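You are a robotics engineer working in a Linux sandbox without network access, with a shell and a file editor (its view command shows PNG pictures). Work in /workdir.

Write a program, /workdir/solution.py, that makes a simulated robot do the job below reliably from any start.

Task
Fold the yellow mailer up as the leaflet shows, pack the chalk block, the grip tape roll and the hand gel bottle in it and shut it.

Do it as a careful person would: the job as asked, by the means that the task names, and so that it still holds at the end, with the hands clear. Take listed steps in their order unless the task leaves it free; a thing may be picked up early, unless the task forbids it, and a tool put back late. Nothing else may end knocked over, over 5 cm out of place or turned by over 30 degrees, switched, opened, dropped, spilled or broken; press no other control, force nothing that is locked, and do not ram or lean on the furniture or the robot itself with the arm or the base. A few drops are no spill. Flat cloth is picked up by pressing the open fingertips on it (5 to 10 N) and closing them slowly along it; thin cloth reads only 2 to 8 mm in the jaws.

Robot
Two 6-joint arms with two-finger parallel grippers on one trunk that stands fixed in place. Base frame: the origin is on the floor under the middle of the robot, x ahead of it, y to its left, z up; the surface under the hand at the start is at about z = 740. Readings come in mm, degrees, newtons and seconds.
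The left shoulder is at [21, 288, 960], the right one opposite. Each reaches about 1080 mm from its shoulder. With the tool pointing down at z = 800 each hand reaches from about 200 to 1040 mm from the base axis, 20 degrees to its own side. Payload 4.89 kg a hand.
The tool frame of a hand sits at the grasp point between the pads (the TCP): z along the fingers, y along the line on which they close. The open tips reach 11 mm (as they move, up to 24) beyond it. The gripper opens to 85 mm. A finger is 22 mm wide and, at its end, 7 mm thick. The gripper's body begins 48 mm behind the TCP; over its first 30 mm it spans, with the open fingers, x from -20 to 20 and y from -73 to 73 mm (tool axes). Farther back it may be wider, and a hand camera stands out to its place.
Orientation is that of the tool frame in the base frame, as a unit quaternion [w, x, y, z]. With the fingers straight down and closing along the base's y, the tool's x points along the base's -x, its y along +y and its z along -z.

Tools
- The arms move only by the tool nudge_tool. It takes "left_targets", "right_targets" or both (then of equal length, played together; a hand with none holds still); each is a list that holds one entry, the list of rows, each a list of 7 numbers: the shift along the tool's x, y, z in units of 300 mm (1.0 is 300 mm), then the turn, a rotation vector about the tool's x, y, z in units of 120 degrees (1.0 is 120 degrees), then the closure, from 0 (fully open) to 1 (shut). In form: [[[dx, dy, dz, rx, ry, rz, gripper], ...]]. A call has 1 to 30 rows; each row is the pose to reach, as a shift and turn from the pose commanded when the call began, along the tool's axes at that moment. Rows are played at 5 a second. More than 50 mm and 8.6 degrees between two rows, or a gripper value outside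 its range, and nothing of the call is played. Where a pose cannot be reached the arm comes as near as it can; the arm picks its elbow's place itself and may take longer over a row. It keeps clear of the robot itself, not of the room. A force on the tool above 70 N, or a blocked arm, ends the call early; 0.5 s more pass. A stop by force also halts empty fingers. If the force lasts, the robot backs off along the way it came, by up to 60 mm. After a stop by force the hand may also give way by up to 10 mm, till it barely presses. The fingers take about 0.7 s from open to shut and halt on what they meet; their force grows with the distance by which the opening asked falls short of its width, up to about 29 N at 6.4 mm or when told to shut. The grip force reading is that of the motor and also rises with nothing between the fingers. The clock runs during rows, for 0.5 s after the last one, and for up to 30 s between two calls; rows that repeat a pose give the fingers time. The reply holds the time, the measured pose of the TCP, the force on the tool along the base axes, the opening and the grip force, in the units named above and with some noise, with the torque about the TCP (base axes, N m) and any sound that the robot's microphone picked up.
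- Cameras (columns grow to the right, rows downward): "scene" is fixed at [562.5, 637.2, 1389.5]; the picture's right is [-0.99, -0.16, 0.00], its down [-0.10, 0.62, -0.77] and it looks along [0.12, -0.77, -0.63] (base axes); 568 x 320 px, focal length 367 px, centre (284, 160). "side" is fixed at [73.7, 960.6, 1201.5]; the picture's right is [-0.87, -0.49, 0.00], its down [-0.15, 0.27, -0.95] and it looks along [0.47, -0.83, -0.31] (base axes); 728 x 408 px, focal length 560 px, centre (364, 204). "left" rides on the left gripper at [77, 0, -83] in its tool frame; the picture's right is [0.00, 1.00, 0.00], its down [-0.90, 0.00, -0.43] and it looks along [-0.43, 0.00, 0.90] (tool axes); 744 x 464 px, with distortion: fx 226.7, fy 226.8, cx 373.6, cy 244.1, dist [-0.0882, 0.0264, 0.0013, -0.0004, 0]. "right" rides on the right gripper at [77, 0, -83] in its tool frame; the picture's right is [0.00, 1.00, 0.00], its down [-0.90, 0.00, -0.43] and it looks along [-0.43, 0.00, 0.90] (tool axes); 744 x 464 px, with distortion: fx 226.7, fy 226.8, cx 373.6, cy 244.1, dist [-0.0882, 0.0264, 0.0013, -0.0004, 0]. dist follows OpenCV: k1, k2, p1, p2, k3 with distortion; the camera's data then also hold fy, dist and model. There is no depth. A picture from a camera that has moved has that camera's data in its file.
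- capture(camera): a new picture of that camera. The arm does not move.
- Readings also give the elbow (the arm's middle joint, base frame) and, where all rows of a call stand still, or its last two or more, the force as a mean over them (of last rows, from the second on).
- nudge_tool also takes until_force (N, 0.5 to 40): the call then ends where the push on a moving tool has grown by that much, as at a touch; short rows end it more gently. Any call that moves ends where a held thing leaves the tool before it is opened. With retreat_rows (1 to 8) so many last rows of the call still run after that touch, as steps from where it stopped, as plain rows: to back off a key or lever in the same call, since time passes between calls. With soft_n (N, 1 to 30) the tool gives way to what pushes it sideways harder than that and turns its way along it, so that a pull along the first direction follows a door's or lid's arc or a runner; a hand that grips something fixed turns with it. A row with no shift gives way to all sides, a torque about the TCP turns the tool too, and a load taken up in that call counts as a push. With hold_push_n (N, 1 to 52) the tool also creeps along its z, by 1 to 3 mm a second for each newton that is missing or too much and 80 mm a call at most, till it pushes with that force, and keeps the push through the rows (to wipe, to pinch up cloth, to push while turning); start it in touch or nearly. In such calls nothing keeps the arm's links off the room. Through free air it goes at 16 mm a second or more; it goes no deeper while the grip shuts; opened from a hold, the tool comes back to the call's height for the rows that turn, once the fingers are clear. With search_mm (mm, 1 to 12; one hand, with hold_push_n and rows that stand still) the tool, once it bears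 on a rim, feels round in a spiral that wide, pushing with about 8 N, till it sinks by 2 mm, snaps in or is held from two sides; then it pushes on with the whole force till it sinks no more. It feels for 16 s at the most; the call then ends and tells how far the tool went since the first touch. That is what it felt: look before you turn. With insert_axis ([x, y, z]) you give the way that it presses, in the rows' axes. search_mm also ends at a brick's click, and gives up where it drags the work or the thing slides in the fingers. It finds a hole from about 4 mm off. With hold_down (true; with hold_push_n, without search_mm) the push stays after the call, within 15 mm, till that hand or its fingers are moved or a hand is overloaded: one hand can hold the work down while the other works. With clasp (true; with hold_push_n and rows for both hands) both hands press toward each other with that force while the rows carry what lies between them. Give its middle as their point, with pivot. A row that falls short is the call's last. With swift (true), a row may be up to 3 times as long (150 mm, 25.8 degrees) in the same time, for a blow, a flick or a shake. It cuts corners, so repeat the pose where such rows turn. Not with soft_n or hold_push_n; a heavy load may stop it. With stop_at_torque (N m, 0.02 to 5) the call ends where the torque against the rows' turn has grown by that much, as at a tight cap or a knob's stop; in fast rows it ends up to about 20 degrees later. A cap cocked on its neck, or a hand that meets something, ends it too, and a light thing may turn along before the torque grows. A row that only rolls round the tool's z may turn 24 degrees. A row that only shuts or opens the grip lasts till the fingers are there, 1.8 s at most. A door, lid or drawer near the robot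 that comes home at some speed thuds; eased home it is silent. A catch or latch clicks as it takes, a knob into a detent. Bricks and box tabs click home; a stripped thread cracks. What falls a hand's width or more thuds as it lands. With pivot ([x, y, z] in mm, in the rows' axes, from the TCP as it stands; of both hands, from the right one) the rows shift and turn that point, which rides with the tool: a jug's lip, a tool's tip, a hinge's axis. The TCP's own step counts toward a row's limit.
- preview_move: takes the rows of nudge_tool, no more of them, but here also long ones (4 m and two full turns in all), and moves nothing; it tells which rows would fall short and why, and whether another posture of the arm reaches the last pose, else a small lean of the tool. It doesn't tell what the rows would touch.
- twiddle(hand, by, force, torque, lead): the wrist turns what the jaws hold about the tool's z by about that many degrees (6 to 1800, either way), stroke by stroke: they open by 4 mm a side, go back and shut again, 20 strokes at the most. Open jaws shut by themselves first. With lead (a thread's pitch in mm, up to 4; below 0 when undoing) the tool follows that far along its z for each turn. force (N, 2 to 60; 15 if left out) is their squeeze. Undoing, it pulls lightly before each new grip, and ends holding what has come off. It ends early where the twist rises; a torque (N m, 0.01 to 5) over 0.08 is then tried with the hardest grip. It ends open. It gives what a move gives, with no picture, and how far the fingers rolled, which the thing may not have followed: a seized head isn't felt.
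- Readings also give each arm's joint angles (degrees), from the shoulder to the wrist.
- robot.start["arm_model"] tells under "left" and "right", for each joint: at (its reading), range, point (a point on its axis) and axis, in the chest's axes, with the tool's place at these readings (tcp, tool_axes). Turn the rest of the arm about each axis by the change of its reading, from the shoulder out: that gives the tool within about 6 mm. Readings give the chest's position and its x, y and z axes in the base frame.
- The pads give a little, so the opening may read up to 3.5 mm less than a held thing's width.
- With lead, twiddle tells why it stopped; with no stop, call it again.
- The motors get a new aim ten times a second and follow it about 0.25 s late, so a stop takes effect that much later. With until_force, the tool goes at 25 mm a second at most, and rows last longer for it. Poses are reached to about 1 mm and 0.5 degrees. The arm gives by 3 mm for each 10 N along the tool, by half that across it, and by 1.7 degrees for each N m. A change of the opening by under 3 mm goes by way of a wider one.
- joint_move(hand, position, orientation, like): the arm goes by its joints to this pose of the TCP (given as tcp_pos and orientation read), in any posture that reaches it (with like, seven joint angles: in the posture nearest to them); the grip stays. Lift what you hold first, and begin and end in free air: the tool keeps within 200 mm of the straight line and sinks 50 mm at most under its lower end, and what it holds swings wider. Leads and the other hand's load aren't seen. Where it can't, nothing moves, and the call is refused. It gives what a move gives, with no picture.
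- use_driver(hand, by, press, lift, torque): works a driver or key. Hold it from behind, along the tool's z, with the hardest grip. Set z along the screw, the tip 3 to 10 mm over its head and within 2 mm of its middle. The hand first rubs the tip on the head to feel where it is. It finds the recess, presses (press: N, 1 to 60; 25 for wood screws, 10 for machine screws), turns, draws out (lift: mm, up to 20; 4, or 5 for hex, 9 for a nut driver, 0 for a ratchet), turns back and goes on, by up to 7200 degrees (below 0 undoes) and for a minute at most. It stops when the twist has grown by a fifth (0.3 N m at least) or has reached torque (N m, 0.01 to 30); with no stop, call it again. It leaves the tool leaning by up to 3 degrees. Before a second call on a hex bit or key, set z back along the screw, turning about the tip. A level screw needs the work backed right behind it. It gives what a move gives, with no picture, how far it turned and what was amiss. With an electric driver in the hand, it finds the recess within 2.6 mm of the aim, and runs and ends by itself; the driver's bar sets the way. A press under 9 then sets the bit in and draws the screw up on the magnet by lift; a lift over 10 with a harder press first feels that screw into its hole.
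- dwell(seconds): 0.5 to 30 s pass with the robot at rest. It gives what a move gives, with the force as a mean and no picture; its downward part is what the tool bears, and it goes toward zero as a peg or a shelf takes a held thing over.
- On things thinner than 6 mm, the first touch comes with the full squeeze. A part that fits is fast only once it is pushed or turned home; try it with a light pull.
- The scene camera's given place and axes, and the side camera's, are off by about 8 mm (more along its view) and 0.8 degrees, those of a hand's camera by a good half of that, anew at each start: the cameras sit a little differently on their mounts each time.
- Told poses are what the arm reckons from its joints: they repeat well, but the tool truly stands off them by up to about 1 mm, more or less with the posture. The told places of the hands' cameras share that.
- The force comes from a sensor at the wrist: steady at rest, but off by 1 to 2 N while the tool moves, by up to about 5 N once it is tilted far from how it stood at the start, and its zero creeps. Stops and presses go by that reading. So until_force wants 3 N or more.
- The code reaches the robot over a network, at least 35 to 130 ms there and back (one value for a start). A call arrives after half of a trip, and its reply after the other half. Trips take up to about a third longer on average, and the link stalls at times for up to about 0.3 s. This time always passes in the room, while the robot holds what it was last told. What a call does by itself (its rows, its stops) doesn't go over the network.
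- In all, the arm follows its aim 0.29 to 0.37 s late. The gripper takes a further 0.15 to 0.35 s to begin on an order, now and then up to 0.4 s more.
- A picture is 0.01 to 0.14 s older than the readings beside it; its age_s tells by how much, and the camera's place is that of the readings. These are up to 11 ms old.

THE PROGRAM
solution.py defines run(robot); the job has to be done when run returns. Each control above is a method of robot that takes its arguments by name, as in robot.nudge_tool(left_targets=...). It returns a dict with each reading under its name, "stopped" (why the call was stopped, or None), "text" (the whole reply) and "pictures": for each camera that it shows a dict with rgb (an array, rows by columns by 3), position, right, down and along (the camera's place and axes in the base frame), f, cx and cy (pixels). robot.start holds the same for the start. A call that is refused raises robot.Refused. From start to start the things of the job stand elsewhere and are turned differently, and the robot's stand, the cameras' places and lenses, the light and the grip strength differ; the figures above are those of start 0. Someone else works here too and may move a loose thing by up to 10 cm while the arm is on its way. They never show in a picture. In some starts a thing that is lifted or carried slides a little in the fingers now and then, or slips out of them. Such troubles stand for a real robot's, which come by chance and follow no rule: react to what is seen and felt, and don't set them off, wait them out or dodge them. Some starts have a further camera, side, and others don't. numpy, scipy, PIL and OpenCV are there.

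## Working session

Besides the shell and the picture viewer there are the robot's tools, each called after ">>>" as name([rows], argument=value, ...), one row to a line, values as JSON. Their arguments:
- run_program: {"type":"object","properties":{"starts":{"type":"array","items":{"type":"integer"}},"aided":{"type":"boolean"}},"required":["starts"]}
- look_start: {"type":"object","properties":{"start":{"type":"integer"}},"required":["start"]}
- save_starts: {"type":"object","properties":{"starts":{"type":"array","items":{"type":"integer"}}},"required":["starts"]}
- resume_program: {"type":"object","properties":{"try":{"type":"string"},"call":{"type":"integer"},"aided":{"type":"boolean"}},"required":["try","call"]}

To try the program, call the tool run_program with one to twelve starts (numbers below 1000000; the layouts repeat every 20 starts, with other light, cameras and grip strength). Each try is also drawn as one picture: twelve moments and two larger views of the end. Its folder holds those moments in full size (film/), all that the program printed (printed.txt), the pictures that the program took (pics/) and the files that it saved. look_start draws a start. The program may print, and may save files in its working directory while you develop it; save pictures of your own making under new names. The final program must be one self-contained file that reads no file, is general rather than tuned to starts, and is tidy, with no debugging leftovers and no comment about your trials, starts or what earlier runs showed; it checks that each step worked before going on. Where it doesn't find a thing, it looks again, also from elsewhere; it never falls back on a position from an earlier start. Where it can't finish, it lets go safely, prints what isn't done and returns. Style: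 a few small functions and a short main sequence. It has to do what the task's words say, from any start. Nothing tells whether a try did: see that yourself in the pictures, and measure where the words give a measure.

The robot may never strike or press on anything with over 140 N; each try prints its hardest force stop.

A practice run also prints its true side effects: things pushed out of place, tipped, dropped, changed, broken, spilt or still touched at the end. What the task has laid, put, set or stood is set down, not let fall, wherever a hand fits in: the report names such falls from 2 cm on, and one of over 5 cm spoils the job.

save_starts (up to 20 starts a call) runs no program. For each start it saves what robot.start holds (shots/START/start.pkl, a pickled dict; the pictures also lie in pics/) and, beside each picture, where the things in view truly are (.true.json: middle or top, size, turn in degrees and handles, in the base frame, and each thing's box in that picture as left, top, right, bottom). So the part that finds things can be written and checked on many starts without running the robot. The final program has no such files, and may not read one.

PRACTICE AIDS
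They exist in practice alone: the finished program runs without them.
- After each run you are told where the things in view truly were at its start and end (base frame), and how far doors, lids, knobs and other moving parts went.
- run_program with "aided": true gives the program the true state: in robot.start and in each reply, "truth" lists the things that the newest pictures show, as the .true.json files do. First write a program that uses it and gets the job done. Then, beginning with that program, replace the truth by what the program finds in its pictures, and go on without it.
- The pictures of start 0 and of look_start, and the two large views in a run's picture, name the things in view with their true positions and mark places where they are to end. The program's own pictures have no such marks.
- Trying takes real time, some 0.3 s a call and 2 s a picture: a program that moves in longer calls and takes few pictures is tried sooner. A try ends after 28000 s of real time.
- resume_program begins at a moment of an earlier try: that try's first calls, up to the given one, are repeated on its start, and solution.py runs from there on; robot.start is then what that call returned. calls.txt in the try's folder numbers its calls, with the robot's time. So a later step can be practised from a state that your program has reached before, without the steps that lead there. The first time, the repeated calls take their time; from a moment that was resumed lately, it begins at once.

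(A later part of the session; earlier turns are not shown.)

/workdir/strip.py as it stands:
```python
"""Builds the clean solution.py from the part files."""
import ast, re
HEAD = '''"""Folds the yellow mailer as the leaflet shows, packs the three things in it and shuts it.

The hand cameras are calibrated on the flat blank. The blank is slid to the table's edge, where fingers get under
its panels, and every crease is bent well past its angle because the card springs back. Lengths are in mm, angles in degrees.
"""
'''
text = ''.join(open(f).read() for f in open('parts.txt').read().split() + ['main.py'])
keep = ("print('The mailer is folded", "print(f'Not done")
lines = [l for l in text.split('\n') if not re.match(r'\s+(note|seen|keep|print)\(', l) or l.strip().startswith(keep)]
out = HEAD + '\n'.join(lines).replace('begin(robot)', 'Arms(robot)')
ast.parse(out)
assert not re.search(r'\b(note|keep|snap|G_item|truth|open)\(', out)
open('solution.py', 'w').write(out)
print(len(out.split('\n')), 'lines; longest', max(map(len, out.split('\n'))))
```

>>> resume_program(try="059_start219", call=236, aided=true)

```text
start 219: the program ran to its end; ended at 595 s after 21 calls; force stops 0; side effects: kit box right side is still touched; kit box right roll is still touched; picture: runs/065_start219/film.png
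truly, at the start (base frame, mm): yellow mailer middle [686.0, 163.0, 741.0], turned -105.0 degrees; chalk block middle [589.0, -209.0, 755.0], turned 42.0 degrees; yellow mailer inside top [690.0, 162.0, 743.0], turned -105.0 degrees; grip tape roll middle [752.0, -199.0, 752.0], turned 11.0 degrees; hand gel bottle middle [831.0, -114.0, 751.0], turned -8.0 degrees; yellow mailer front wall middle [603.0, 186.0, 741.0], turned to 0.0 degrees (shut 90.0, open 0.0); vinyl hand weight middle [644.0, -340.0, 764.0], turned 0.0 degrees; yellow mailer left front ear middle [636.0, 302.0, 741.0], turned to -0.0 degrees (shut 90.0, open 0.0); vinyl hand weight middle [732.0, -340.0, 761.0], turned 0.0 degrees; yellow mailer left outer wall middle [720.0, 284.0, 741.0], turned to -0.0 degrees (shut 90.0, open 0.0); vinyl hand weight middle [556.0, -340.0, 761.0], turned 0.0 degrees; yellow mailer right front ear middle [572.0, 69.0, 741.0], turned to -0.0 degrees (shut 90.0, open 0.0); yellow mailer left wall top middle [728.0, 314.0, 741.0], turned to 0.0 degrees (shut 90.0, open 0.0); yellow mailer back wall middle [770.0, 140.0, 741.0], turned to -0.0 degrees (shut 90.0, open 0.0); vinyl hand weight middle [820.0, -340.0, 764.0], turned 0.0 degrees; yellow mailer right outer wall middle [653.0, 41.0, 741.0], turned to -0.0 degrees (shut 90.0, open 0.0)
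truly, at the end (base frame, mm): yellow mailer middle [570.0, 62.0, 741.0], turned -91.0 degrees; chalk block middle [580.0, 73.0, 758.0], turned 0.0 degrees; yellow mailer inside top [574.0, 62.0, 743.0], turned -91.0 degrees; grip tape roll middle [567.0, 13.0, 755.0], turned 82.0 degrees; hand gel bottle middle [575.0, 121.0, 754.0], turned 3.0 degrees; yellow mailer right wall top middle [568.0, -33.0, 797.0], turned to 86.3 degrees (shut 90.0, open 0.0); yellow mailer right lid wing middle [571.0, -26.0, 775.0], turned to 89.0 degrees (shut 90.0, open 0.0); yellow mailer right outer wall middle [568.0, -36.0, 769.0], turned to 90.4 degrees (shut 90.0, open 0.0); yellow mailer right inner wall middle [569.0, -29.0, 770.0], turned to 93.0 degrees (shut 90.0, open 0.0); yellow mailer right front ear middle [533.0, -33.0, 770.0], turned to 90.0 degrees (shut 90.0, open 0.0); yellow mailer lid middle [573.0, 62.0, 795.0], turned to 93.0 degrees (shut 90.0, open 0.0); yellow mailer tuck flap middle [515.0, 63.0, 770.0], turned to 85.9 degrees (shut 90.0, open 0.0); yellow mailer front wall middle [509.0, 63.0, 769.0], turned to 85.8 degrees (shut 90.0, open 0.0); yellow mailer back wall middle [630.0, 61.0, 769.0], turned to 88.0 degrees (shut 90.0, open 0.0); yellow mailer left wall top middle [571.0, 157.0, 797.0], turned to 87.9 degrees (shut 90.0, open 0.0); yellow mailer left lid wing middle [573.0, 149.0, 775.0], turned to 88.8 degrees (shut 90.0, open 0.0)
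truly, parts that move: yellow mailer front wall turns from 90 (shut) to 0 (open) degrees: 0 at the start, 0 to 85.8 on the way, 85.8 at the end; yellow mailer left front ear turns from 90 (shut) to 0 (open) degrees: -0 at the start, -0 to -0 on the way, -0 at the end; yellow mailer left outer wall turns from 90 (shut) to 0 (open) degrees: -0 at the start, -0 to -0 on the way, -0 at the end; yellow mailer right front ear turns from 90 (shut) to 0 (open) degrees: -0 at the start, -0 to 90 on the way, 90 at the end; yellow mailer left wall top turns from 90 (shut) to 0 (open) degrees: 0 at the start, 0 to 87.9 on the way, 87.9 at the end; yellow mailer back wall turns from 90 (shut) to 0 (open) degrees: -0 at the start, -0 to 90.9 on the way, 88 at the end; yellow mailer right outer wall turns from 90 (shut) to 0 (open) degrees: -0 at the start, -0 to 90.4 on the way, 90.4 at the end; yellow mailer right wall top turns from 90 (shut) to 0 (open) degrees: 86.2 at the start, 86.2 to 86.3 on the way, 86.3 at the end
```

```bash
cd /workdir; ./lidlog
```

```text
(50, 100, 8) l47 t110 g41 [[0, -3, 4], [0, 2, 24]] [569.0,
(60, 100, 18) l57 t112 g41 [[-1, -4, 4], [0, 1, 24]] [569.0,
(69, 100, 28) l67 t116 g41 [[-1, -5, 3], [1, 1, 23]] [569.0,
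(71, 28.5, 31) l67 t115 g41 [[-1, -4, 2], [0, 1, 23]] [570.0,
(75, 32, 21) l70 t112 g42 [[0, -6, 4], [0, 1, 23]] [570.0,
(79, 33.5, 12) l76 t107 g42 [[1, -7, 6], [0, 2, 23]] [570.0,
(83, 33, 3) l82 t97 g42 [[0, -4, 6], [0, 2, 23]] [570.0,
   #253: stopped in row 4 (left hand): the held th
(87, 30, -4) l88 t90 g41 [[1, 1, 2], [0, 0, 22]] [570.0,
(90.5, 27, -8) l93 t86 g40 [[0, 1, 2], [0, -1, 22]] [570.0,
end l93 t86 g? [] [570.0,
```

```bash
cd /workdir; python3 strip.py; python3 -m pyflakes solution.py 2>/dev/null; grep -n -E "note\(|snap\(|keep\(|seen\(|G_item|begin\(|open\(|print\(" solution.py; diff good_058.py solution.py
```

```text
1169 lines; longest 149
1164:        print('The mailer is folded, packed and shut.')
1166:        print(f'Not done: the mailer is not {", not ".join(undone)}; {reason}.')
991a992
> SPAN = 40.0                             # the opening of the hand that shuts it
993,994c994,995
< CURLING = ((-3, 40, -8), (6, 43, -8), (12, 50, -8), (16, 62, -8), (19, 76, -8), (21, 90, -10), (23, 100, -11), (35, 100, 1),
<            (50, 100, 16), (60, 100, 26), (69, 100, 35))
---
> CURLING = ((-3, 40, -8), (6, 43, -8), (12, 50, -8), (16, 62, -8), (19, 76, -8), (21, 90, -10), (23, 100, -12), (35, 100, -6),
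>            (50, 100, 8), (60, 100, 18), (69, 100, 28))
996c997
< CLOSING = ((71, 31, 31), (75, 35, 21), (79, 37, 12), (83, 37, 3), (87, 34, -4), (90.5, 30, -8))
---
> CLOSING = ((71, 28.5, 31), (75, 32, 21), (79, 33.5, 12), (83, 33, 3), (87, 30, -4), (90.5, 27, -8))
1067,1070c1068,1069
< def shut_lid(arms, box, hand, gap=44.0):
<     """The front finger curls the tuck under and leads it in behind the front wall; the rear finger presses the lid home."""
<     def crease(tilt):
<         return HINGE + [-25, np.interp(tilt, [20, 45], [-3, 0]), 0] + LID * along(tilt)
---
> def tuck_crease(tilt):
>     return HINGE + [-25, np.interp(tilt, [57, 70], [-3, 0]), 0] + LID * along(tilt)
1071a1071,1073
> 
> def curl_tuck(arms, box, hand, holding):
>     """Takes lid and tuck between the fingers and leads the tuck in behind the front wall; backs out if they wedge there."""
1076,1077c1078,1088
<         end = crease(tilt) + 35 * along(tilt + angle) + (CARD / 2 - sunk) * normal
<         return box.pose(hand, *(end + (4 + gap / 2) * outward(lean)), back=-lean, roll=90, gap=gap)
---
>         end = tuck_crease(tilt) + 35 * along(tilt + angle) + (CARD / 2 - sunk) * normal
>         return box.pose(hand, *(end + (4 + SPAN / 2) * outward(lean)), back=-lean, roll=90, gap=SPAN)
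> 
>     start = on_tuck(-14, 40, -8)
>     arms.move({hand: [shifted(start, z=45)] * 3 + [start]}, mm=20)
>     for done, stage in enumerate(CURLING):
>         arms.move({hand: [on_tuck(*stage)], **holding}, mm=4, still=1)
>         if arms.reply[hand + '_grip_width'] > SPAN + 7 or np.linalg.norm(arms.force(hand)) > 20:
>             arms.move({hand: [on_tuck(*stage) for stage in CURLING[:done][::-1]] + [start], **holding}, mm=6)
>             return False
>     return True
1078a1090,1092
> 
> def shut_lid(arms, box, hand):
>     """The front finger curls the tuck under and leads it in; the rear finger presses the lid home."""
1081,1082c1095,1096
<         end = crease(tilt) - inset * along(tilt) + CARD / 2 * outward(tilt)
<         return box.pose(hand, *(end - gap / 2 * outward(lean)), back=-lean, roll=90, gap=gap)
---
>         end = tuck_crease(tilt) - inset * along(tilt) + CARD / 2 * outward(tilt)
>         return box.pose(hand, *(end - SPAN / 2 * outward(lean)), back=-lean, roll=90, gap=SPAN)
1084,1089c1098,1104
<     start = on_tuck(-14, 40, -8)
<     arms.move({hand: [shifted(start, z=45)] * 3 + [start]}, mm=20)
<     for stage in CURLING:
<         arms.move({hand: [on_tuck(*stage)]}, mm=4, still=1)
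<         if np.linalg.norm(arms.force(hand)) > 20:
<             raise Failed('the lid jams')
---
>     holding = {OTHER[hand]: [arms.pose[OTHER[hand]]]}     # sent with each move, as a stop makes the holding hand go slack
>     for _ in range(3):
>         if curl_tuck(arms, box, hand, holding):
>             break
>         box = Frame(*box.point([0, -3.5, 0])[:2], box.yaw)
>     else:
>         raise Failed('the lid jams')
1091c1106
<         arms.move({hand: [on_lid(*stage)]}, mm=3, still=2)
---
>         arms.move({hand: [on_lid(*stage)], **holding}, mm=3, still=2)
1093c1108
<     arms.move({hand: [on_lid(tilt, 30, -8) for tilt in (86, 78, 60)]}, mm=6)
---
>     arms.move({hand: [on_lid(tilt, 27, -8) for tilt in (86, 78, 60)]}, mm=6)
```

>>> run_program(starts=[223,224,225,226,227,230,232,237,239,240,242,248])

```text
start 223: the program ran to its end; ended at 634 s after 273 calls; force stops 0; side effects: none; picture: runs/066_start223/film.png
truly, at the start (base frame, mm): yellow mailer middle [790.0, 155.0, 741.0], turned 63.0 degrees; chalk block middle [579.0, -207.0, 755.0], turned 131.0 degrees; yellow mailer inside top [786.0, 157.0, 743.0], turned 63.0 degrees; grip tape roll middle [814.0, -116.0, 752.0], turned -34.0 degrees; hand gel bottle middle [682.0, -106.0, 751.0], turned -77.0 degrees; yellow mailer tuck flap middle [564.0, 270.0, 741.0], turned to -0.0 degrees (shut 90.0, open 0.0); yellow mailer lid middle [637.0, 233.0, 741.0], turned to -0.0 degrees (shut 90.0, open 0.0); yellow mailer left lid wing middle [587.0, 138.0, 741.0], turned to 0.0 degrees (shut 90.0, open 0.0); vinyl hand weight middle [644.0, -340.0, 764.0], turned 0.0 degrees; yellow mailer right lid wing middle [684.0, 329.0, 741.0], turned to 0.0 degrees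 (shut 90.0, open 0.0); yellow mailer back wall middle [712.0, 195.0, 741.0], turned to -0.0 degrees (shut 90.0, open 0.0); vinyl hand weight middle [732.0, -340.0, 761.0], turned 0.0 degrees; vinyl hand weight middle [556.0, -340.0, 761.0], turned 0.0 degrees; yellow mailer left back ear middle [659.0, 86.0, 741.0], turned to 0.0 degrees (shut 90.0, open 0.0); yellow mailer right back ear middle [768.0, 302.0, 741.0], turned to 0.0 degrees (shut 90.0, open 0.0); vinyl hand weight middle [820.0, -340.0, 764.0], turned 0.0 degrees
truly, at the end (base frame, mm): yellow mailer middle [573.0, 138.0, 741.0], turned -89.0 degrees; chalk block middle [580.0, 147.0, 758.0], turned -180.0 degrees; yellow mailer inside top [577.0, 138.0, 743.0], turned -89.0 degrees; grip tape roll middle [570.0, 88.0, 755.0], turned 31.0 degrees; hand gel bottle middle [582.0, 195.0, 754.0], turned 179.0 degrees; yellow mailer right wall top middle [574.0, 42.0, 797.0], turned to 86.5 degrees (shut 90.0, open 0.0); yellow mailer left wall top middle [572.0, 233.0, 797.0], turned to 87.6 degrees (shut 90.0, open 0.0); yellow mailer right front ear middle [539.0, 42.0, 770.0], turned to 89.5 degrees (shut 90.0, open 0.0); yellow mailer left front ear middle [537.0, 232.0, 770.0], turned to 89.5 degrees (shut 90.0, open 0.0); yellow mailer right outer wall middle [574.0, 39.0, 769.0], turned to 89.5 degrees (shut 90.0, open 0.0); yellow mailer right lid wing middle [574.0, 51.0, 776.0], turned to 90.0 degrees (shut 90.0, open 0.0); yellow mailer left outer wall middle [572.0, 236.0, 769.0], turned to 89.5 degrees (shut 90.0, open 0.0); yellow mailer right inner wall middle [574.0, 46.0, 770.0], turned to 92.7 degrees (shut 90.0, open 0.0); yellow mailer left lid wing middle [572.0, 225.0, 776.0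], turned to 89.0 degrees (shut 90.0, open 0.0); yellow mailer left inner wall middle [572.0, 229.0, 770.0], turned to 91.7 degrees (shut 90.0, open 0.0); yellow mailer right back ear middle [607.0, 43.0, 768.0], turned to 89.5 degrees (shut 90.0, open 0.0)
truly, parts that move: yellow mailer tuck flap turns from 90 (shut) to 0 (open) degrees: -0 at the start, -0 to 107.5 on the way, 88.8 at the end; yellow mailer lid turns from 90 (shut) to 0 (open) degrees: -0 at the start, -4.7 to 90.2 on the way, 90.1 at the end; yellow mailer left lid wing turns from 90 (shut) to 0 (open) degrees: 0 at the start, -0.2 to 155.9 on the way, 89 at the end; yellow mailer right lid wing turns from 90 (shut) to 0 (open) degrees: 0 at the start, -0.7 to 157.3 on the way, 90 at the end; yellow mailer back wall turns from 90 (shut) to 0 (open) degrees: -0 at the start, -0.3 to 148.2 on the way, 89.9 at the end; yellow mailer left back ear turns from 90 (shut) to 0 (open) degrees: 0 at the start, -28.7 to 145.2 on the way, 89.5 at the end; yellow mailer right back ear turns from 90 (shut) to 0 (open) degrees: 0 at the start, -28.7 to 143.9 on the way, 89.5 at the end; yellow mailer left outer wall turns from 90 (shut) to 0 (open) degrees: -0 at the start, -0 to 90.5 on the way, 89.5 at the end
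The mailer is folded, packed and shut.

start 224: the program ran to its end; ended at 588 s after 260 calls; force stops 0; side effects: none; picture: runs/066_start224/film.png
truly, at the start (base frame, mm): yellow mailer middle [629.0, 134.0, 741.0], turned -81.0 degrees; chalk block middle [645.0, -215.0, 755.0], turned -115.0 degrees; yellow mailer inside top [633.0, 135.0, 743.0], turned -81.0 degrees; grip tape roll middle [811.0, -24.0, 752.0], turned -62.0 degrees; hand gel bottle middle [804.0, -195.0, 751.0], turned 62.0 degrees; vinyl hand weight middle [732.0, -390.0, 761.0], turned 0.0 degrees; vinyl hand weight middle [644.0, -390.0, 764.0], turned 0.0 degrees; vinyl hand weight middle [820.0, -390.0, 764.0], turned 0.0 degrees; vinyl hand weight middle [556.0, -390.0, 761.0], turned 0.0 degrees; yellow mailer left front ear middle [527.0, 241.0, 741.0], turned to -0.0 degrees (shut 90.0, open 0.0); yellow mailer front wall middle [544.0, 121.0, 741.0], turned to 0.0 degrees (shut 90.0, open 0.0); yellow mailer right inner wall middle [658.0, -51.0, 741.0], turned to 0.0 degrees (shut 90.0, open 0.0); yellow mailer left outer wall middle [610.0, 259.0, 741.0], turned to -0.0 degrees (shut 90.0, open 0.0); yellow mailer left wall top middle [606.0, 289.0, 741.0], turned to 0.0 degrees (shut 90.0, open 0.0); thumb nut middle [688.0, -504.0, 749.0], turned -90.0 degrees; yellow mailer right wall top middle [653.0, -21.0, 741.0], turned to 0.0 degrees (shut 90.0, open 0.0)
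truly, at the end (base frame, mm): yellow mailer middle [575.0, 39.0, 741.0], turned -90.0 degrees; chalk block middle [585.0, 48.0, 758.0], turned -179.0 degrees; yellow mailer inside top [579.0, 39.0, 743.0], turned -90.0 degrees; grip tape roll middle [574.0, -11.0, 755.0], turned 1.0 degrees; hand gel bottle middle [583.0, 96.0, 754.0], turned 2.0 degrees; yellow mailer right wall top middle [576.0, -56.0, 797.0], turned to 84.8 degrees (shut 90.0, open 0.0); yellow mailer left wall top middle [575.0, 134.0, 797.0], turned to 86.8 degrees (shut 90.0, open 0.0); yellow mailer right front ear middle [541.0, -56.0, 770.0], turned to 89.5 degrees (shut 90.0, open 0.0); yellow mailer left front ear middle [540.0, 134.0, 770.0], turned to 89.5 degrees (shut 90.0, open 0.0); yellow mailer right outer wall middle [576.0, -59.0, 769.0], turned to 89.5 degrees (shut 90.0, open 0.0); yellow mailer left outer wall middle [575.0, 138.0, 769.0], turned to 89.5 degrees (shut 90.0, open 0.0); yellow mailer right lid wing middle [577.0, -48.0, 776.0], turned to 89.3 degrees (shut 90.0, open 0.0); yellow mailer right inner wall middle [576.0, -52.0, 770.0], turned to 94.4 degrees (shut 90.0, open 0.0); yellow mailer left lid wing middle [576.0, 126.0, 776.0], turned to 90.4 degrees (shut 90.0, open 0.0); yellow mailer left inner wall middle [575.0, 131.0, 770.0], turned to 92.5 degrees (shut 90.0, open 0.0); yellow mailer right back ear middle [609.0, -56.0, 768.0], turned to 89.5 degrees (shut 90.0, open 0.0)
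truly, parts that move: yellow mailer left front ear turns from 90 (shut) to 0 (open) degrees: -0 at the start, -29.8 to 145.7 on the way, 89.5 at the end; yellow mailer front wall turns from 90 (shut) to 0 (open) degrees: 0 at the start, -0.1 to 147.2 on the way, 85 at the end; yellow mailer right inner wall turns from 90 (shut) to 0 (open) degrees: 0 at the start, 0 to 108.3 on the way, 94.4 at the end; yellow mailer left outer wall turns from 90 (shut) to 0 (open) degrees: -0 at the start, -0 to 90.5 on the way, 89.5 at the end; yellow mailer left wall top turns from 90 (shut) to 0 (open) degrees: 0 at the start, 0 to 97.3 on the way, 86.8 at the end; yellow mailer right wall top turns from 90 (shut) to 0 (open) degrees: 0 at the start, 0 to 97.1 on the way, 84.8 at the end; yellow mailer left back ear turns from 90 (shut) to 0 (open) degrees: 0 at the start, -27.8 to 144.3 on the way, 89.5 at the end; yellow mailer right outer wall turns from 90 (shut) to 0 (open) degrees: -0 at the start, -0.2 to 90.5 on the way, 89.5 at the end
The mailer is folded, packed and shut.

start 225: the program ran to its end; ended at 624 s after 279 calls; force stops 0; side effects: none; picture: runs/066_start225/film.png
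truly, at the start (base frame, mm): yellow mailer middle [736.0, 240.0, 741.0], turned -84.0 degrees; chalk block middle [644.0, -88.0, 755.0], turned -65.0 degrees; yellow mailer inside top [740.0, 240.0, 743.0], turned -84.0 degrees; grip tape roll middle [768.0, -119.0, 752.0], turned -16.0 degrees; hand gel bottle middle [888.0, 3.0, 751.0], turned -40.0 degrees; vinyl hand weight middle [606.0, -290.0, 761.0], turned 0.0 degrees; yellow mailer left front ear middle [639.0, 352.0, 741.0], turned to -0.0 degrees (shut 90.0, open 0.0); yellow mailer front wall middle [650.0, 232.0, 741.0], turned to 0.0 degrees (shut 90.0, open 0.0); vinyl hand weight middle [694.0, -290.0, 764.0], turned 0.0 degrees; yellow mailer left outer wall middle [724.0, 365.0, 741.0], turned to -0.0 degrees (shut 90.0, open 0.0); yellow mailer left wall top middle [721.0, 396.0, 741.0], turned to 0.0 degrees (shut 90.0, open 0.0); yellow mailer left inner wall middle [718.0, 426.0, 741.0], turned to 0.0 degrees (shut 90.0, open 0.0); yellow mailer right front ear middle [663.0, 111.0, 741.0], turned to -0.0 degrees (shut 90.0, open 0.0); yellow mailer left back ear middle [809.0, 369.0, 741.0], turned to 0.0 degrees (shut 90.0, open 0.0); yellow mailer back wall middle [822.0, 248.0, 741.0], turned to -0.0 degrees (shut 90.0, open 0.0); thumb nut middle [650.0, -404.0, 749.0], turned -90.0 degrees
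truly, at the end (base frame, mm): yellow mailer middle [618.0, 180.0, 741.0], turned -91.0 degrees; chalk block middle [628.0, 190.0, 758.0], turned 178.0 degrees; yellow mailer inside top [622.0, 180.0, 743.0], turned -91.0 degrees; grip tape roll middle [615.0, 130.0, 755.0], turned 49.0 degrees; hand gel bottle middle [628.0, 237.0, 754.0], turned 0.0 degrees; yellow mailer right wall top middle [616.0, 85.0, 797.0], turned to 84.4 degrees (shut 90.0, open 0.0); yellow mailer left wall top middle [620.0, 276.0, 797.0], turned to 84.9 degrees (shut 90.0, open 0.0); yellow mailer right front ear middle [580.0, 86.0, 770.0], turned to 89.5 degrees (shut 90.0, open 0.0); yellow mailer left front ear middle [584.0, 276.0, 770.0], turned to 89.5 degrees (shut 90.0, open 0.0); yellow mailer right outer wall middle [616.0, 82.0, 769.0], turned to 89.5 degrees (shut 90.0, open 0.0); yellow mailer left outer wall middle [620.0, 279.0, 769.0], turned to 89.5 degrees (shut 90.0, open 0.0); yellow mailer right lid wing middle [617.0, 94.0, 776.0], turned to 92.6 degrees (shut 90.0, open 0.0); yellow mailer right inner wall middle [616.0, 89.0, 770.0], turned to 94.8 degrees (shut 90.0, open 0.0); yellow mailer left lid wing middle [621.0, 267.0, 776.0], turned to 90.5 degrees (shut 90.0, open 0.0); yellow mailer left inner wall middle [620.0, 272.0, 770.0], turned to 94.3 degrees (shut 90.0, open 0.0); yellow mailer right back ear middle [649.0, 85.0, 768.0], turned to 89.5 degrees (shut 90.0, open 0.0)
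truly, parts that move: yellow mailer left front ear turns from 90 (shut) to 0 (open) degrees: -0 at the start, -27.9 to 145.7 on the way, 89.5 at the end; yellow mailer front wall turns from 90 (shut) to 0 (open) degrees: 0 at the start, 0 to 146.8 on the way, 84.1 at the end; yellow mailer left outer wall turns from 90 (shut) to 0 (open) degrees: -0 at the start, -0 to 90.5 on the way, 89.5 at the end; yellow mailer left wall top turns from 90 (shut) to 0 (open) degrees: 0 at the start, 0 to 98 on the way, 84.9 at the end; yellow mailer left inner wall turns from 90 (shut) to 0 (open) degrees: 0 at the start, 0 to 108.6 on the way, 94.3 at the end; yellow mailer right front ear turns from 90 (shut) to 0 (open) degrees: -0 at the start, -27.9 to 145.8 on the way, 89.5 at the end; yellow mailer left back ear turns from 90 (shut) to 0 (open) degrees: 0 at the start, -27.8 to 145.7 on the way, 89.5 at the end; yellow mailer back wall turns from 90 (shut) to 0 (open) degrees: -0 at the start, -0.3 to 147.9 on the way, 89.4 at the end
The mailer is folded, packed and shut.

start 226: the program ran to its end; ended at 646 s after 286 calls; force stops 0; side effects: none; picture: runs/066_start226/film.png
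truly, at the start (base frame, mm): yellow mailer middle [828.0, 114.0, 741.0], turned 48.0 degrees; chalk block middle [656.0, -95.0, 755.0], turned 155.0 degrees; yellow mailer inside top [825.0, 117.0, 743.0], turned 48.0 degrees; grip tape roll middle [812.0, -188.0, 752.0], turned 163.0 degrees; hand gel bottle middle [639.0, -203.0, 751.0], turned 40.0 degrees; vinyl hand weight middle [606.0, -340.0, 761.0], turned 0.0 degrees; yellow mailer left lid wing middle [628.0, 151.0, 741.0], turned to 0.0 degrees (shut 90.0, open 0.0); yellow mailer tuck flap middle [642.0, 284.0, 741.0], turned to -0.0 degrees (shut 90.0, open 0.0); vinyl hand weight middle [694.0, -340.0, 764.0], turned 0.0 degrees; yellow mailer lid middle [702.0, 230.0, 741.0], turned to -0.0 degrees (shut 90.0, open 0.0); yellow mailer left back ear middle [684.0, 82.0, 741.0], turned to 0.0 degrees (shut 90.0, open 0.0); yellow mailer back wall middle [764.0, 172.0, 741.0], turned to -0.0 degrees (shut 90.0, open 0.0); vinyl hand weight middle [782.0, -340.0, 761.0], turned 0.0 degrees; yellow mailer left inner wall middle [702.0, -24.0, 741.0], turned to 0.0 degrees (shut 90.0, open 0.0); yellow mailer right lid wing middle [773.0, 310.0, 741.0], turned to 0.0 degrees (shut 90.0, open 0.0); thumb nut middle [650.0, -454.0, 749.0], turned -90.0 degrees
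truly, at the end (base frame, mm): yellow mailer middle [622.0, 157.0, 741.0], turned -91.0 degrees; chalk block middle [632.0, 166.0, 758.0], turned 180.0 degrees; yellow mailer inside top [626.0, 157.0, 743.0], turned -91.0 degrees; grip tape roll middle [619.0, 108.0, 755.0], turned -125.0 degrees; hand gel bottle middle [632.0, 214.0, 754.0], turned 1.0 degrees; yellow mailer right wall top middle [621.0, 62.0, 797.0], turned to 85.8 degrees (shut 90.0, open 0.0); yellow mailer left wall top middle [623.0, 252.0, 797.0], turned to 87.8 degrees (shut 90.0, open 0.0); yellow mailer right front ear middle [585.0, 62.0, 770.0], turned to 89.5 degrees (shut 90.0, open 0.0); yellow mailer left front ear middle [587.0, 253.0, 770.0], turned to 89.5 degrees (shut 90.0, open 0.0); yellow mailer right outer wall middle [621.0, 59.0, 769.0], turned to 89.5 degrees (shut 90.0, open 0.0); yellow mailer left outer wall middle [623.0, 256.0, 769.0], turned to 89.5 degrees (shut 90.0, open 0.0); yellow mailer right lid wing middle [623.0, 70.0, 776.0], turned to 88.8 degrees (shut 90.0, open 0.0); yellow mailer right inner wall middle [621.0, 66.0, 770.0], turned to 93.5 degrees (shut 90.0, open 0.0); yellow mailer left lid wing middle [625.0, 244.0, 776.0], turned to 88.8 degrees (shut 90.0, open 0.0); yellow mailer left inner wall middle [623.0, 249.0, 770.0], turned to 91.4 degrees (shut 90.0, open 0.0); yellow mailer right back ear middle [654.0, 62.0, 768.0], turned to 89.5 degrees (shut 90.0, open 0.0)
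truly, parts that move: yellow mailer left lid wing turns from 90 (shut) to 0 (open) degrees: 0 at the start, -0.2 to 155.1 on the way, 88.8 at the end; yellow mailer tuck flap turns from 90 (shut) to 0 (open) degrees: -0 at the start, -0 to 110.2 on the way, 86.4 at the end; yellow mailer lid turns from 90 (shut) to 0 (open) degrees: -0 at the start, -4.8 to 92.4 on the way, 92.4 at the end; yellow mailer left back ear turns from 90 (shut) to 0 (open) degrees: 0 at the start, -27.8 to 145.1 on the way, 89.5 at the end; yellow mailer back wall turns from 90 (shut) to 0 (open) degrees: -0 at the start, -0.4 to 147.9 on the way, 88.3 at the end; yellow mailer left inner wall turns from 90 (shut) to 0 (open) degrees: 0 at the start, 0 to 110.2 on the way, 91.4 at the end; yellow mailer right lid wing turns from 90 (shut) to 0 (open) degrees: 0 at the start, -6.6 to 154.2 on the way, 88.8 at the end; yellow mailer left outer wall turns from 90 (shut) to 0 (open) degrees: -0 at the start, -0 to 90.5 on the way, 89.5 at the end
The mailer is folded, packed and shut.

start 227: the program ran to its end; ended at 620 s after 273 calls; force stops 0; side effects: none; picture: runs/066_start227/film.png
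truly, at the start (base frame, mm): yellow mailer middle [773.0, 244.0, 741.0], turned -67.0 degrees; chalk block middle [679.0, -102.0, 755.0], turned -19.0 degrees; yellow mailer inside top [776.0, 245.0, 743.0], turned -67.0 degrees; grip tape roll middle [877.0, -147.0, 752.0], turned -88.0 degrees; hand gel bottle middle [858.0, -49.0, 751.0], turned 30.0 degrees; yellow mailer left front ear middle [646.0, 321.0, 741.0], turned to -0.0 degrees (shut 90.0, open 0.0); yellow mailer front wall middle [694.0, 209.0, 741.0], turned to 0.0 degrees (shut 90.0, open 0.0); vinyl hand weight middle [606.0, -290.0, 761.0], turned 0.0 degrees; vinyl hand weight middle [694.0, -290.0, 764.0], turned 0.0 degrees; yellow mailer left outer wall middle [723.0, 359.0, 741.0], turned to -0.0 degrees (shut 90.0, open 0.0); yellow mailer left wall top middle [710.0, 388.0, 741.0], turned to 0.0 degrees (shut 90.0, open 0.0); vinyl hand weight middle [782.0, -290.0, 761.0], turned 0.0 degrees; yellow mailer right front ear middle [743.0, 99.0, 741.0], turned to -0.0 degrees (shut 90.0, open 0.0); yellow mailer left inner wall middle [698.0, 415.0, 741.0], turned to 0.0 degrees (shut 90.0, open 0.0); thumb nut middle [650.0, -404.0, 749.0], turned -90.0 degrees; thumb nut middle [738.0, -404.0, 749.0], turned -90.0 degrees
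truly, at the end (base frame, mm): yellow mailer middle [624.0, 156.0, 741.0], turned -90.0 degrees; chalk block middle [633.0, 166.0, 758.0], turned 0.0 degrees; yellow mailer inside top [628.0, 156.0, 743.0], turned -90.0 degrees; grip tape roll middle [622.0, 105.0, 755.0], turned -17.0 degrees; hand gel bottle middle [634.0, 214.0, 754.0], turned 1.0 degrees; yellow mailer right wall top middle [623.0, 61.0, 797.0], turned to 87.0 degrees (shut 90.0, open 0.0); yellow mailer left wall top middle [625.0, 252.0, 797.0], turned to 87.5 degrees (shut 90.0, open 0.0); yellow mailer right front ear middle [588.0, 61.0, 770.0], turned to 89.5 degrees (shut 90.0, open 0.0); yellow mailer left front ear middle [590.0, 252.0, 770.0], turned to 89.5 degrees (shut 90.0, open 0.0); yellow mailer right outer wall middle [623.0, 58.0, 769.0], turned to 89.5 degrees (shut 90.0, open 0.0); yellow mailer left outer wall middle [625.0, 255.0, 769.0], turned to 89.5 degrees (shut 90.0, open 0.0); yellow mailer right lid wing middle [625.0, 69.0, 776.0], turned to 89.7 degrees (shut 90.0, open 0.0); yellow mailer right inner wall middle [623.0, 65.0, 770.0], turned to 92.2 degrees (shut 90.0, open 0.0); yellow mailer left lid wing middle [626.0, 244.0, 777.0], turned to 88.8 degrees (shut 90.0, open 0.0); yellow mailer left inner wall middle [625.0, 248.0, 770.0], turned to 91.8 degrees (shut 90.0, open 0.0); yellow mailer right back ear middle [657.0, 61.0, 768.0], turned to 89.5 degrees (shut 90.0, open 0.0)
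truly, parts that move: yellow mailer left front ear turns from 90 (shut) to 0 (open) degrees: -0 at the start, -27.9 to 144.9 on the way, 89.5 at the end; yellow mailer front wall turns from 90 (shut) to 0 (open) degrees: 0 at the start, -0.1 to 146.6 on the way, 85.6 at the end; yellow mailer left outer wall turns from 90 (shut) to 0 (open) degrees: -0 at the start, -0 to 90.5 on the way, 89.5 at the end; yellow mailer left wall top turns from 90 (shut) to 0 (open) degrees: 0 at the start, 0 to 97.6 on the way, 87.5 at the end; yellow mailer right front ear turns from 90 (shut) to 0 (open) degrees: -0 at the start, -27.9 to 147 on the way, 89.5 at the end; yellow mailer left inner wall turns from 90 (shut) to 0 (open) degrees: 0 at the start, 0 to 109.5 on the way, 91.8 at the end; yellow mailer right outer wall turns from 90 (shut) to 0 (open) degrees: -0 at the start, -0.2 to 90.5 on the way, 89.5 at the end; yellow mailer left back ear turns from 90 (shut) to 0 (open) degrees: 0 at the start, -28.3 to 144.8 on the way, 89.5 at the end
The mailer is folded, packed and shut.

start 230: the program ran to its end; ended at 591 s after 260 calls; force stops 0; side effects: none; picture: runs/066_start230/film.png
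truly, at the start (base frame, mm): yellow mailer middle [560.0, 189.0, 741.0], turned -112.0 degrees; chalk block middle [684.0, -58.0, 755.0], turned -162.0 degrees; yellow mailer inside top [564.0, 187.0, 743.0], turned -112.0 degrees; grip tape roll middle [811.0, -66.0, 752.0], turned -85.0 degrees; hand gel bottle middle [560.0, -152.0, 751.0], turned -52.0 degrees; vinyl hand weight middle [632.0, -290.0, 761.0], turned 0.0 degrees; vinyl hand weight middle [720.0, -290.0, 764.0], turned 0.0 degrees; yellow mailer left front ear middle [526.0, 333.0, 741.0], turned to -0.0 degrees (shut 90.0, open 0.0); vinyl hand weight middle [544.0, -290.0, 764.0], turned 0.0 degrees; yellow mailer left outer wall middle [607.0, 306.0, 741.0], turned to -0.0 degrees (shut 90.0, open 0.0); yellow mailer left wall top middle [618.0, 335.0, 741.0], turned to 0.0 degrees (shut 90.0, open 0.0); yellow mailer front wall middle [480.0, 221.0, 741.0], turned to 0.0 degrees (shut 90.0, open 0.0); yellow mailer left inner wall middle [630.0, 363.0, 741.0], turned to 0.0 degrees (shut 90.0, open 0.0); thumb nut middle [588.0, -404.0, 749.0], turned -90.0 degrees; yellow mailer left back ear middle [684.0, 270.0, 741.0], turned to 0.0 degrees (shut 90.0, open 0.0); yellow mailer back wall middle [641.0, 157.0, 741.0], turned to -0.0 degrees (shut 90.0, open 0.0)
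truly, at the end (base frame, mm): yellow mailer middle [546.0, 177.0, 741.0], turned -90.0 degrees; chalk block middle [554.0, 186.0, 758.0], turned 180.0 degrees; yellow mailer inside top [550.0, 177.0, 743.0], turned -90.0 degrees; grip tape roll middle [543.0, 126.0, 755.0], turned -18.0 degrees; hand gel bottle middle [554.0, 234.0, 754.0], turned 1.0 degrees; yellow mailer right wall top middle [545.0, 82.0, 797.0], turned to 86.6 degrees (shut 90.0, open 0.0); yellow mailer left wall top middle [546.0, 272.0, 797.0], turned to 87.2 degrees (shut 90.0, open 0.0); yellow mailer right front ear middle [510.0, 82.0, 770.0], turned to 89.5 degrees (shut 90.0, open 0.0); yellow mailer left front ear middle [511.0, 272.0, 770.0], turned to 89.5 degrees (shut 90.0, open 0.0); yellow mailer right outer wall middle [545.0, 78.0, 769.0], turned to 89.5 degrees (shut 90.0, open 0.0); yellow mailer left outer wall middle [546.0, 276.0, 769.0], turned to 89.5 degrees (shut 90.0, open 0.0); yellow mailer right lid wing middle [547.0, 90.0, 776.0], turned to 88.8 degrees (shut 90.0, open 0.0); yellow mailer right inner wall middle [545.0, 86.0, 770.0], turned to 92.6 degrees (shut 90.0, open 0.0); yellow mailer left lid wing middle [548.0, 264.0, 776.0], turned to 88.8 degrees (shut 90.0, open 0.0); yellow mailer left inner wall middle [546.0, 268.0, 770.0], turned to 92.0 degrees (shut 90.0, open 0.0); yellow mailer right back ear middle [579.0, 82.0, 769.0], turned to 89.5 degrees (shut 90.0, open 0.0)
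truly, parts that move: yellow mailer left front ear turns from 90 (shut) to 0 (open) degrees: -0 at the start, -28 to 145.5 on the way, 89.5 at the end; yellow mailer left outer wall turns from 90 (shut) to 0 (open) degrees: -0 at the start, -0 to 90.5 on the way, 89.5 at the end; yellow mailer left wall top turns from 90 (shut) to 0 (open) degrees: 0 at the start, 0 to 97.7 on the way, 87.2 at the end; yellow mailer front wall turns from 90 (shut) to 0 (open) degrees: 0 at the start, -0.1 to 146.9 on the way, 85.6 at the end; yellow mailer left inner wall turns from 90 (shut) to 0 (open) degrees: 0 at the start, 0 to 108.2 on the way, 92 at the end; yellow mailer left back ear turns from 90 (shut) to 0 (open) degrees: 0 at the start, -34.7 to 144.9 on the way, 89.5 at the end; yellow mailer back wall turns from 90 (shut) to 0 (open) degrees: -0 at the start, -0.3 to 149.7 on the way, 87.9 at the end; yellow mailer right back ear turns from 90 (shut) to 0 (open) degrees: 0 at the start, -34.7 to 142.7 on the way, 89.5 at the end
The mailer is folded, packed and shut.

start 232: the program ran to its end; ended at 610 s after 270 calls; force stops 0; side effects: none; picture: runs/066_start232/film.png
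truly, at the start (base frame, mm): yellow mailer middle [762.0, 132.0, 741.0], turned -75.0 degrees; chalk block middle [907.0, -31.0, 755.0], turned 33.0 degrees; yellow mailer inside top [766.0, 133.0, 743.0], turned -75.0 degrees; grip tape roll middle [799.0, -197.0, 752.0], turned 82.0 degrees; hand gel bottle middle [950.0, -199.0, 751.0], turned -48.0 degrees; vinyl hand weight middle [656.0, -340.0, 761.0], turned 0.0 degrees; yellow mailer left front ear middle [649.0, 227.0, 741.0], turned to -0.0 degrees (shut 90.0, open 0.0); yellow mailer front wall middle [679.0, 110.0, 741.0], turned to 0.0 degrees (shut 90.0, open 0.0); vinyl hand weight middle [744.0, -340.0, 764.0], turned 0.0 degrees; yellow mailer left outer wall middle [731.0, 254.0, 741.0], turned to -0.0 degrees (shut 90.0, open 0.0); yellow mailer left wall top middle [723.0, 283.0, 741.0], turned to 0.0 degrees (shut 90.0, open 0.0); yellow mailer left inner wall middle [715.0, 313.0, 741.0], turned to 0.0 degrees (shut 90.0, open 0.0); yellow mailer right front ear middle [710.0, -7.0, 741.0], turned to -0.0 degrees (shut 90.0, open 0.0); thumb nut middle [700.0, -454.0, 749.0], turned -90.0 degrees; yellow mailer left back ear middle [814.0, 270.0, 741.0], turned to 0.0 degrees (shut 90.0, open 0.0); vinyl hand weight middle [832.0, -340.0, 761.0], turned 0.0 degrees
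truly, at the end (base frame, mm): yellow mailer middle [676.0, 59.0, 741.0], turned -91.0 degrees; chalk block middle [685.0, 70.0, 758.0], turned 0.0 degrees; yellow mailer inside top [680.0, 59.0, 743.0], turned -91.0 degrees; grip tape roll middle [675.0, 10.0, 755.0], turned 155.0 degrees; hand gel bottle middle [684.0, 117.0, 754.0], turned 1.0 degrees; yellow mailer right wall top middle [676.0, -36.0, 797.0], turned to 84.7 degrees (shut 90.0, open 0.0); yellow mailer left wall top middle [677.0, 154.0, 797.0], turned to 87.4 degrees (shut 90.0, open 0.0); yellow mailer right front ear middle [641.0, -36.0, 769.0], turned to 89.5 degrees (shut 90.0, open 0.0); yellow mailer left front ear middle [643.0, 155.0, 769.0], turned to 89.5 degrees (shut 90.0, open 0.0); yellow mailer right outer wall middle [676.0, -39.0, 769.0], turned to 89.5 degrees (shut 90.0, open 0.0); yellow mailer left outer wall middle [677.0, 158.0, 769.0], turned to 89.5 degrees (shut 90.0, open 0.0); yellow mailer right inner wall middle [676.0, -32.0, 770.0], turned to 94.5 degrees (shut 90.0, open 0.0); yellow mailer right lid wing middle [678.0, -28.0, 775.0], turned to 88.8 degrees (shut 90.0, open 0.0); yellow mailer left inner wall middle [677.0, 151.0, 770.0], turned to 91.8 degrees (shut 90.0, open 0.0); yellow mailer left lid wing middle [680.0, 147.0, 775.0], turned to 88.8 degrees (shut 90.0, open 0.0); yellow mailer right back ear middle [709.0, -36.0, 769.0], turned to 89.5 degrees (shut 90.0, open 0.0)
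truly, parts that move: yellow mailer left front ear turns from 90 (shut) to 0 (open) degrees: -0 at the start, -27.9 to 146.5 on the way, 89.5 at the end; yellow mailer front wall turns from 90 (shut) to 0 (open) degrees: 0 at the start, -0.2 to 146.6 on the way, 85.9 at the end; yellow mailer left outer wall turns from 90 (shut) to 0 (open) degrees: -0 at the start, -0 to 90.5 on the way, 89.5 at the end; yellow mailer left wall top turns from 90 (shut) to 0 (open) degrees: 0 at the start, 0 to 98.5 on the way, 87.4 at the end; yellow mailer left inner wall turns from 90 (shut) to 0 (open) degrees: 0 at the start, 0 to 108.5 on the way, 91.8 at the end; yellow mailer right front ear turns from 90 (shut) to 0 (open) degrees: -0 at the start, -27.9 to 144.3 on the way, 89.5 at the end; yellow mailer left back ear turns from 90 (shut) to 0 (open) degrees: 0 at the start, -27.8 to 144 on the way, 89.5 at the end; yellow mailer right outer wall turns from 90 (shut) to 0 (open) degrees: -0 at the start, -0.2 to 90.5 on the way, 89.5 at the end
The mailer is folded, packed and shut.

start 237: the program ran to its end; ended at 616 s after 276 calls; force stops 0; side effects: none; picture: runs/066_start237/film.png
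truly, at the start (base frame, mm): yellow mailer middle [732.0, 28.0, 741.0], turned -78.0 degrees; chalk block middle [670.0, -273.0, 755.0], turned -99.0 degrees; yellow mailer inside top [736.0, 28.0, 743.0], turned -78.0 degrees; grip tape roll middle [1002.0, -115.0, 752.0], turned 145.0 degrees; hand gel bottle middle [855.0, -244.0, 751.0], turned -176.0 degrees; vinyl hand weight middle [656.0, -440.0, 761.0], turned 0.0 degrees; yellow mailer right front ear middle [673.0, -108.0, 741.0], turned to -0.0 degrees (shut 90.0, open 0.0); yellow mailer left front ear middle [624.0, 129.0, 741.0], turned to -0.0 degrees (shut 90.0, open 0.0); vinyl hand weight middle [744.0, -440.0, 764.0], turned 0.0 degrees; yellow mailer right inner wall middle [770.0, -156.0, 741.0], turned to 0.0 degrees (shut 90.0, open 0.0); yellow mailer right wall top middle [764.0, -126.0, 741.0], turned to 0.0 degrees (shut 90.0, open 0.0); yellow mailer left wall top middle [700.0, 181.0, 741.0], turned to 0.0 degrees (shut 90.0, open 0.0); yellow mailer left outer wall middle [706.0, 151.0, 741.0], turned to -0.0 degrees (shut 90.0, open 0.0); yellow mailer left inner wall middle [693.0, 211.0, 741.0], turned to 0.0 degrees (shut 90.0, open 0.0); yellow mailer front wall middle [647.0, 10.0, 741.0], turned to 0.0 degrees (shut 90.0, open 0.0); yellow mailer right outer wall middle [758.0, -96.0, 741.0], turned to -0.0 degrees (shut 90.0, open 0.0)
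truly, at the end (base frame, mm): yellow mailer middle [668.0, 17.0, 741.0], turned -91.0 degrees; chalk block middle [677.0, 26.0, 758.0], turned 179.0 degrees; yellow mailer inside top [672.0, 17.0, 743.0], turned -91.0 degrees; grip tape roll middle [666.0, -33.0, 755.0], turned -126.0 degrees; hand gel bottle middle [680.0, 74.0, 754.0], turned 178.0 degrees; yellow mailer left wall top middle [669.0, 112.0, 797.0], turned to 86.2 degrees (shut 90.0, open 0.0); yellow mailer right wall top middle [667.0, -78.0, 797.0], turned to 85.0 degrees (shut 90.0, open 0.0); yellow mailer left front ear middle [634.0, 112.0, 770.0], turned to 89.5 degrees (shut 90.0, open 0.0); yellow mailer right front ear middle [631.0, -78.0, 770.0], turned to 89.5 degrees (shut 90.0, open 0.0); yellow mailer left outer wall middle [669.0, 115.0, 769.0], turned to 89.5 degrees (shut 90.0, open 0.0); yellow mailer right outer wall middle [667.0, -82.0, 769.0], turned to 89.5 degrees (shut 90.0, open 0.0); yellow mailer left lid wing middle [671.0, 104.0, 776.0], turned to 89.1 degrees (shut 90.0, open 0.0); yellow mailer left inner wall middle [669.0, 108.0, 770.0], turned to 93.1 degrees (shut 90.0, open 0.0); yellow mailer right lid wing middle [669.0, -70.0, 776.0], turned to 89.2 degrees (shut 90.0, open 0.0); yellow mailer right inner wall middle [667.0, -75.0, 770.0], turned to 94.2 degrees (shut 90.0, open 0.0); yellow mailer left back ear middle [703.0, 112.0, 768.0], turned to 89.5 degrees (shut 90.0, open 0.0)
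truly, parts that move: yellow mailer right front ear turns from 90 (shut) to 0 (open) degrees: -0 at the start, -27.9 to 144.2 on the way, 89.5 at the end; yellow mailer left front ear turns from 90 (shut) to 0 (open) degrees: -0 at the start, -27.9 to 145.6 on the way, 89.5 at the end; yellow mailer right inner wall turns from 90 (shut) to 0 (open) degrees: 0 at the start, 0 to 109 on the way, 94.2 at the end; yellow mailer right wall top turns from 90 (shut) to 0 (open) degrees: 0 at the start, 0 to 97.8 on the way, 85 at the end; yellow mailer left wall top turns from 90 (shut) to 0 (open) degrees: 0 at the start, 0 to 98.1 on the way, 86.2 at the end; yellow mailer left outer wall turns from 90 (shut) to 0 (open) degrees: -0 at the start, -0 to 90.5 on the way, 89.5 at the end; yellow mailer left inner wall turns from 90 (shut) to 0 (open) degrees: 0 at the start, 0 to 105.2 on the way, 93.1 at the end; yellow mailer front wall turns from 90 (shut) to 0 (open) degrees: 0 at the start, 0 to 146.6 on the way, 84.1 at the end
The mailer is folded, packed and shut.

start 239: the program ran to its end; ended at 588 s after 264 calls; force stops 0; side effects: none; picture: runs/066_start239/film.png
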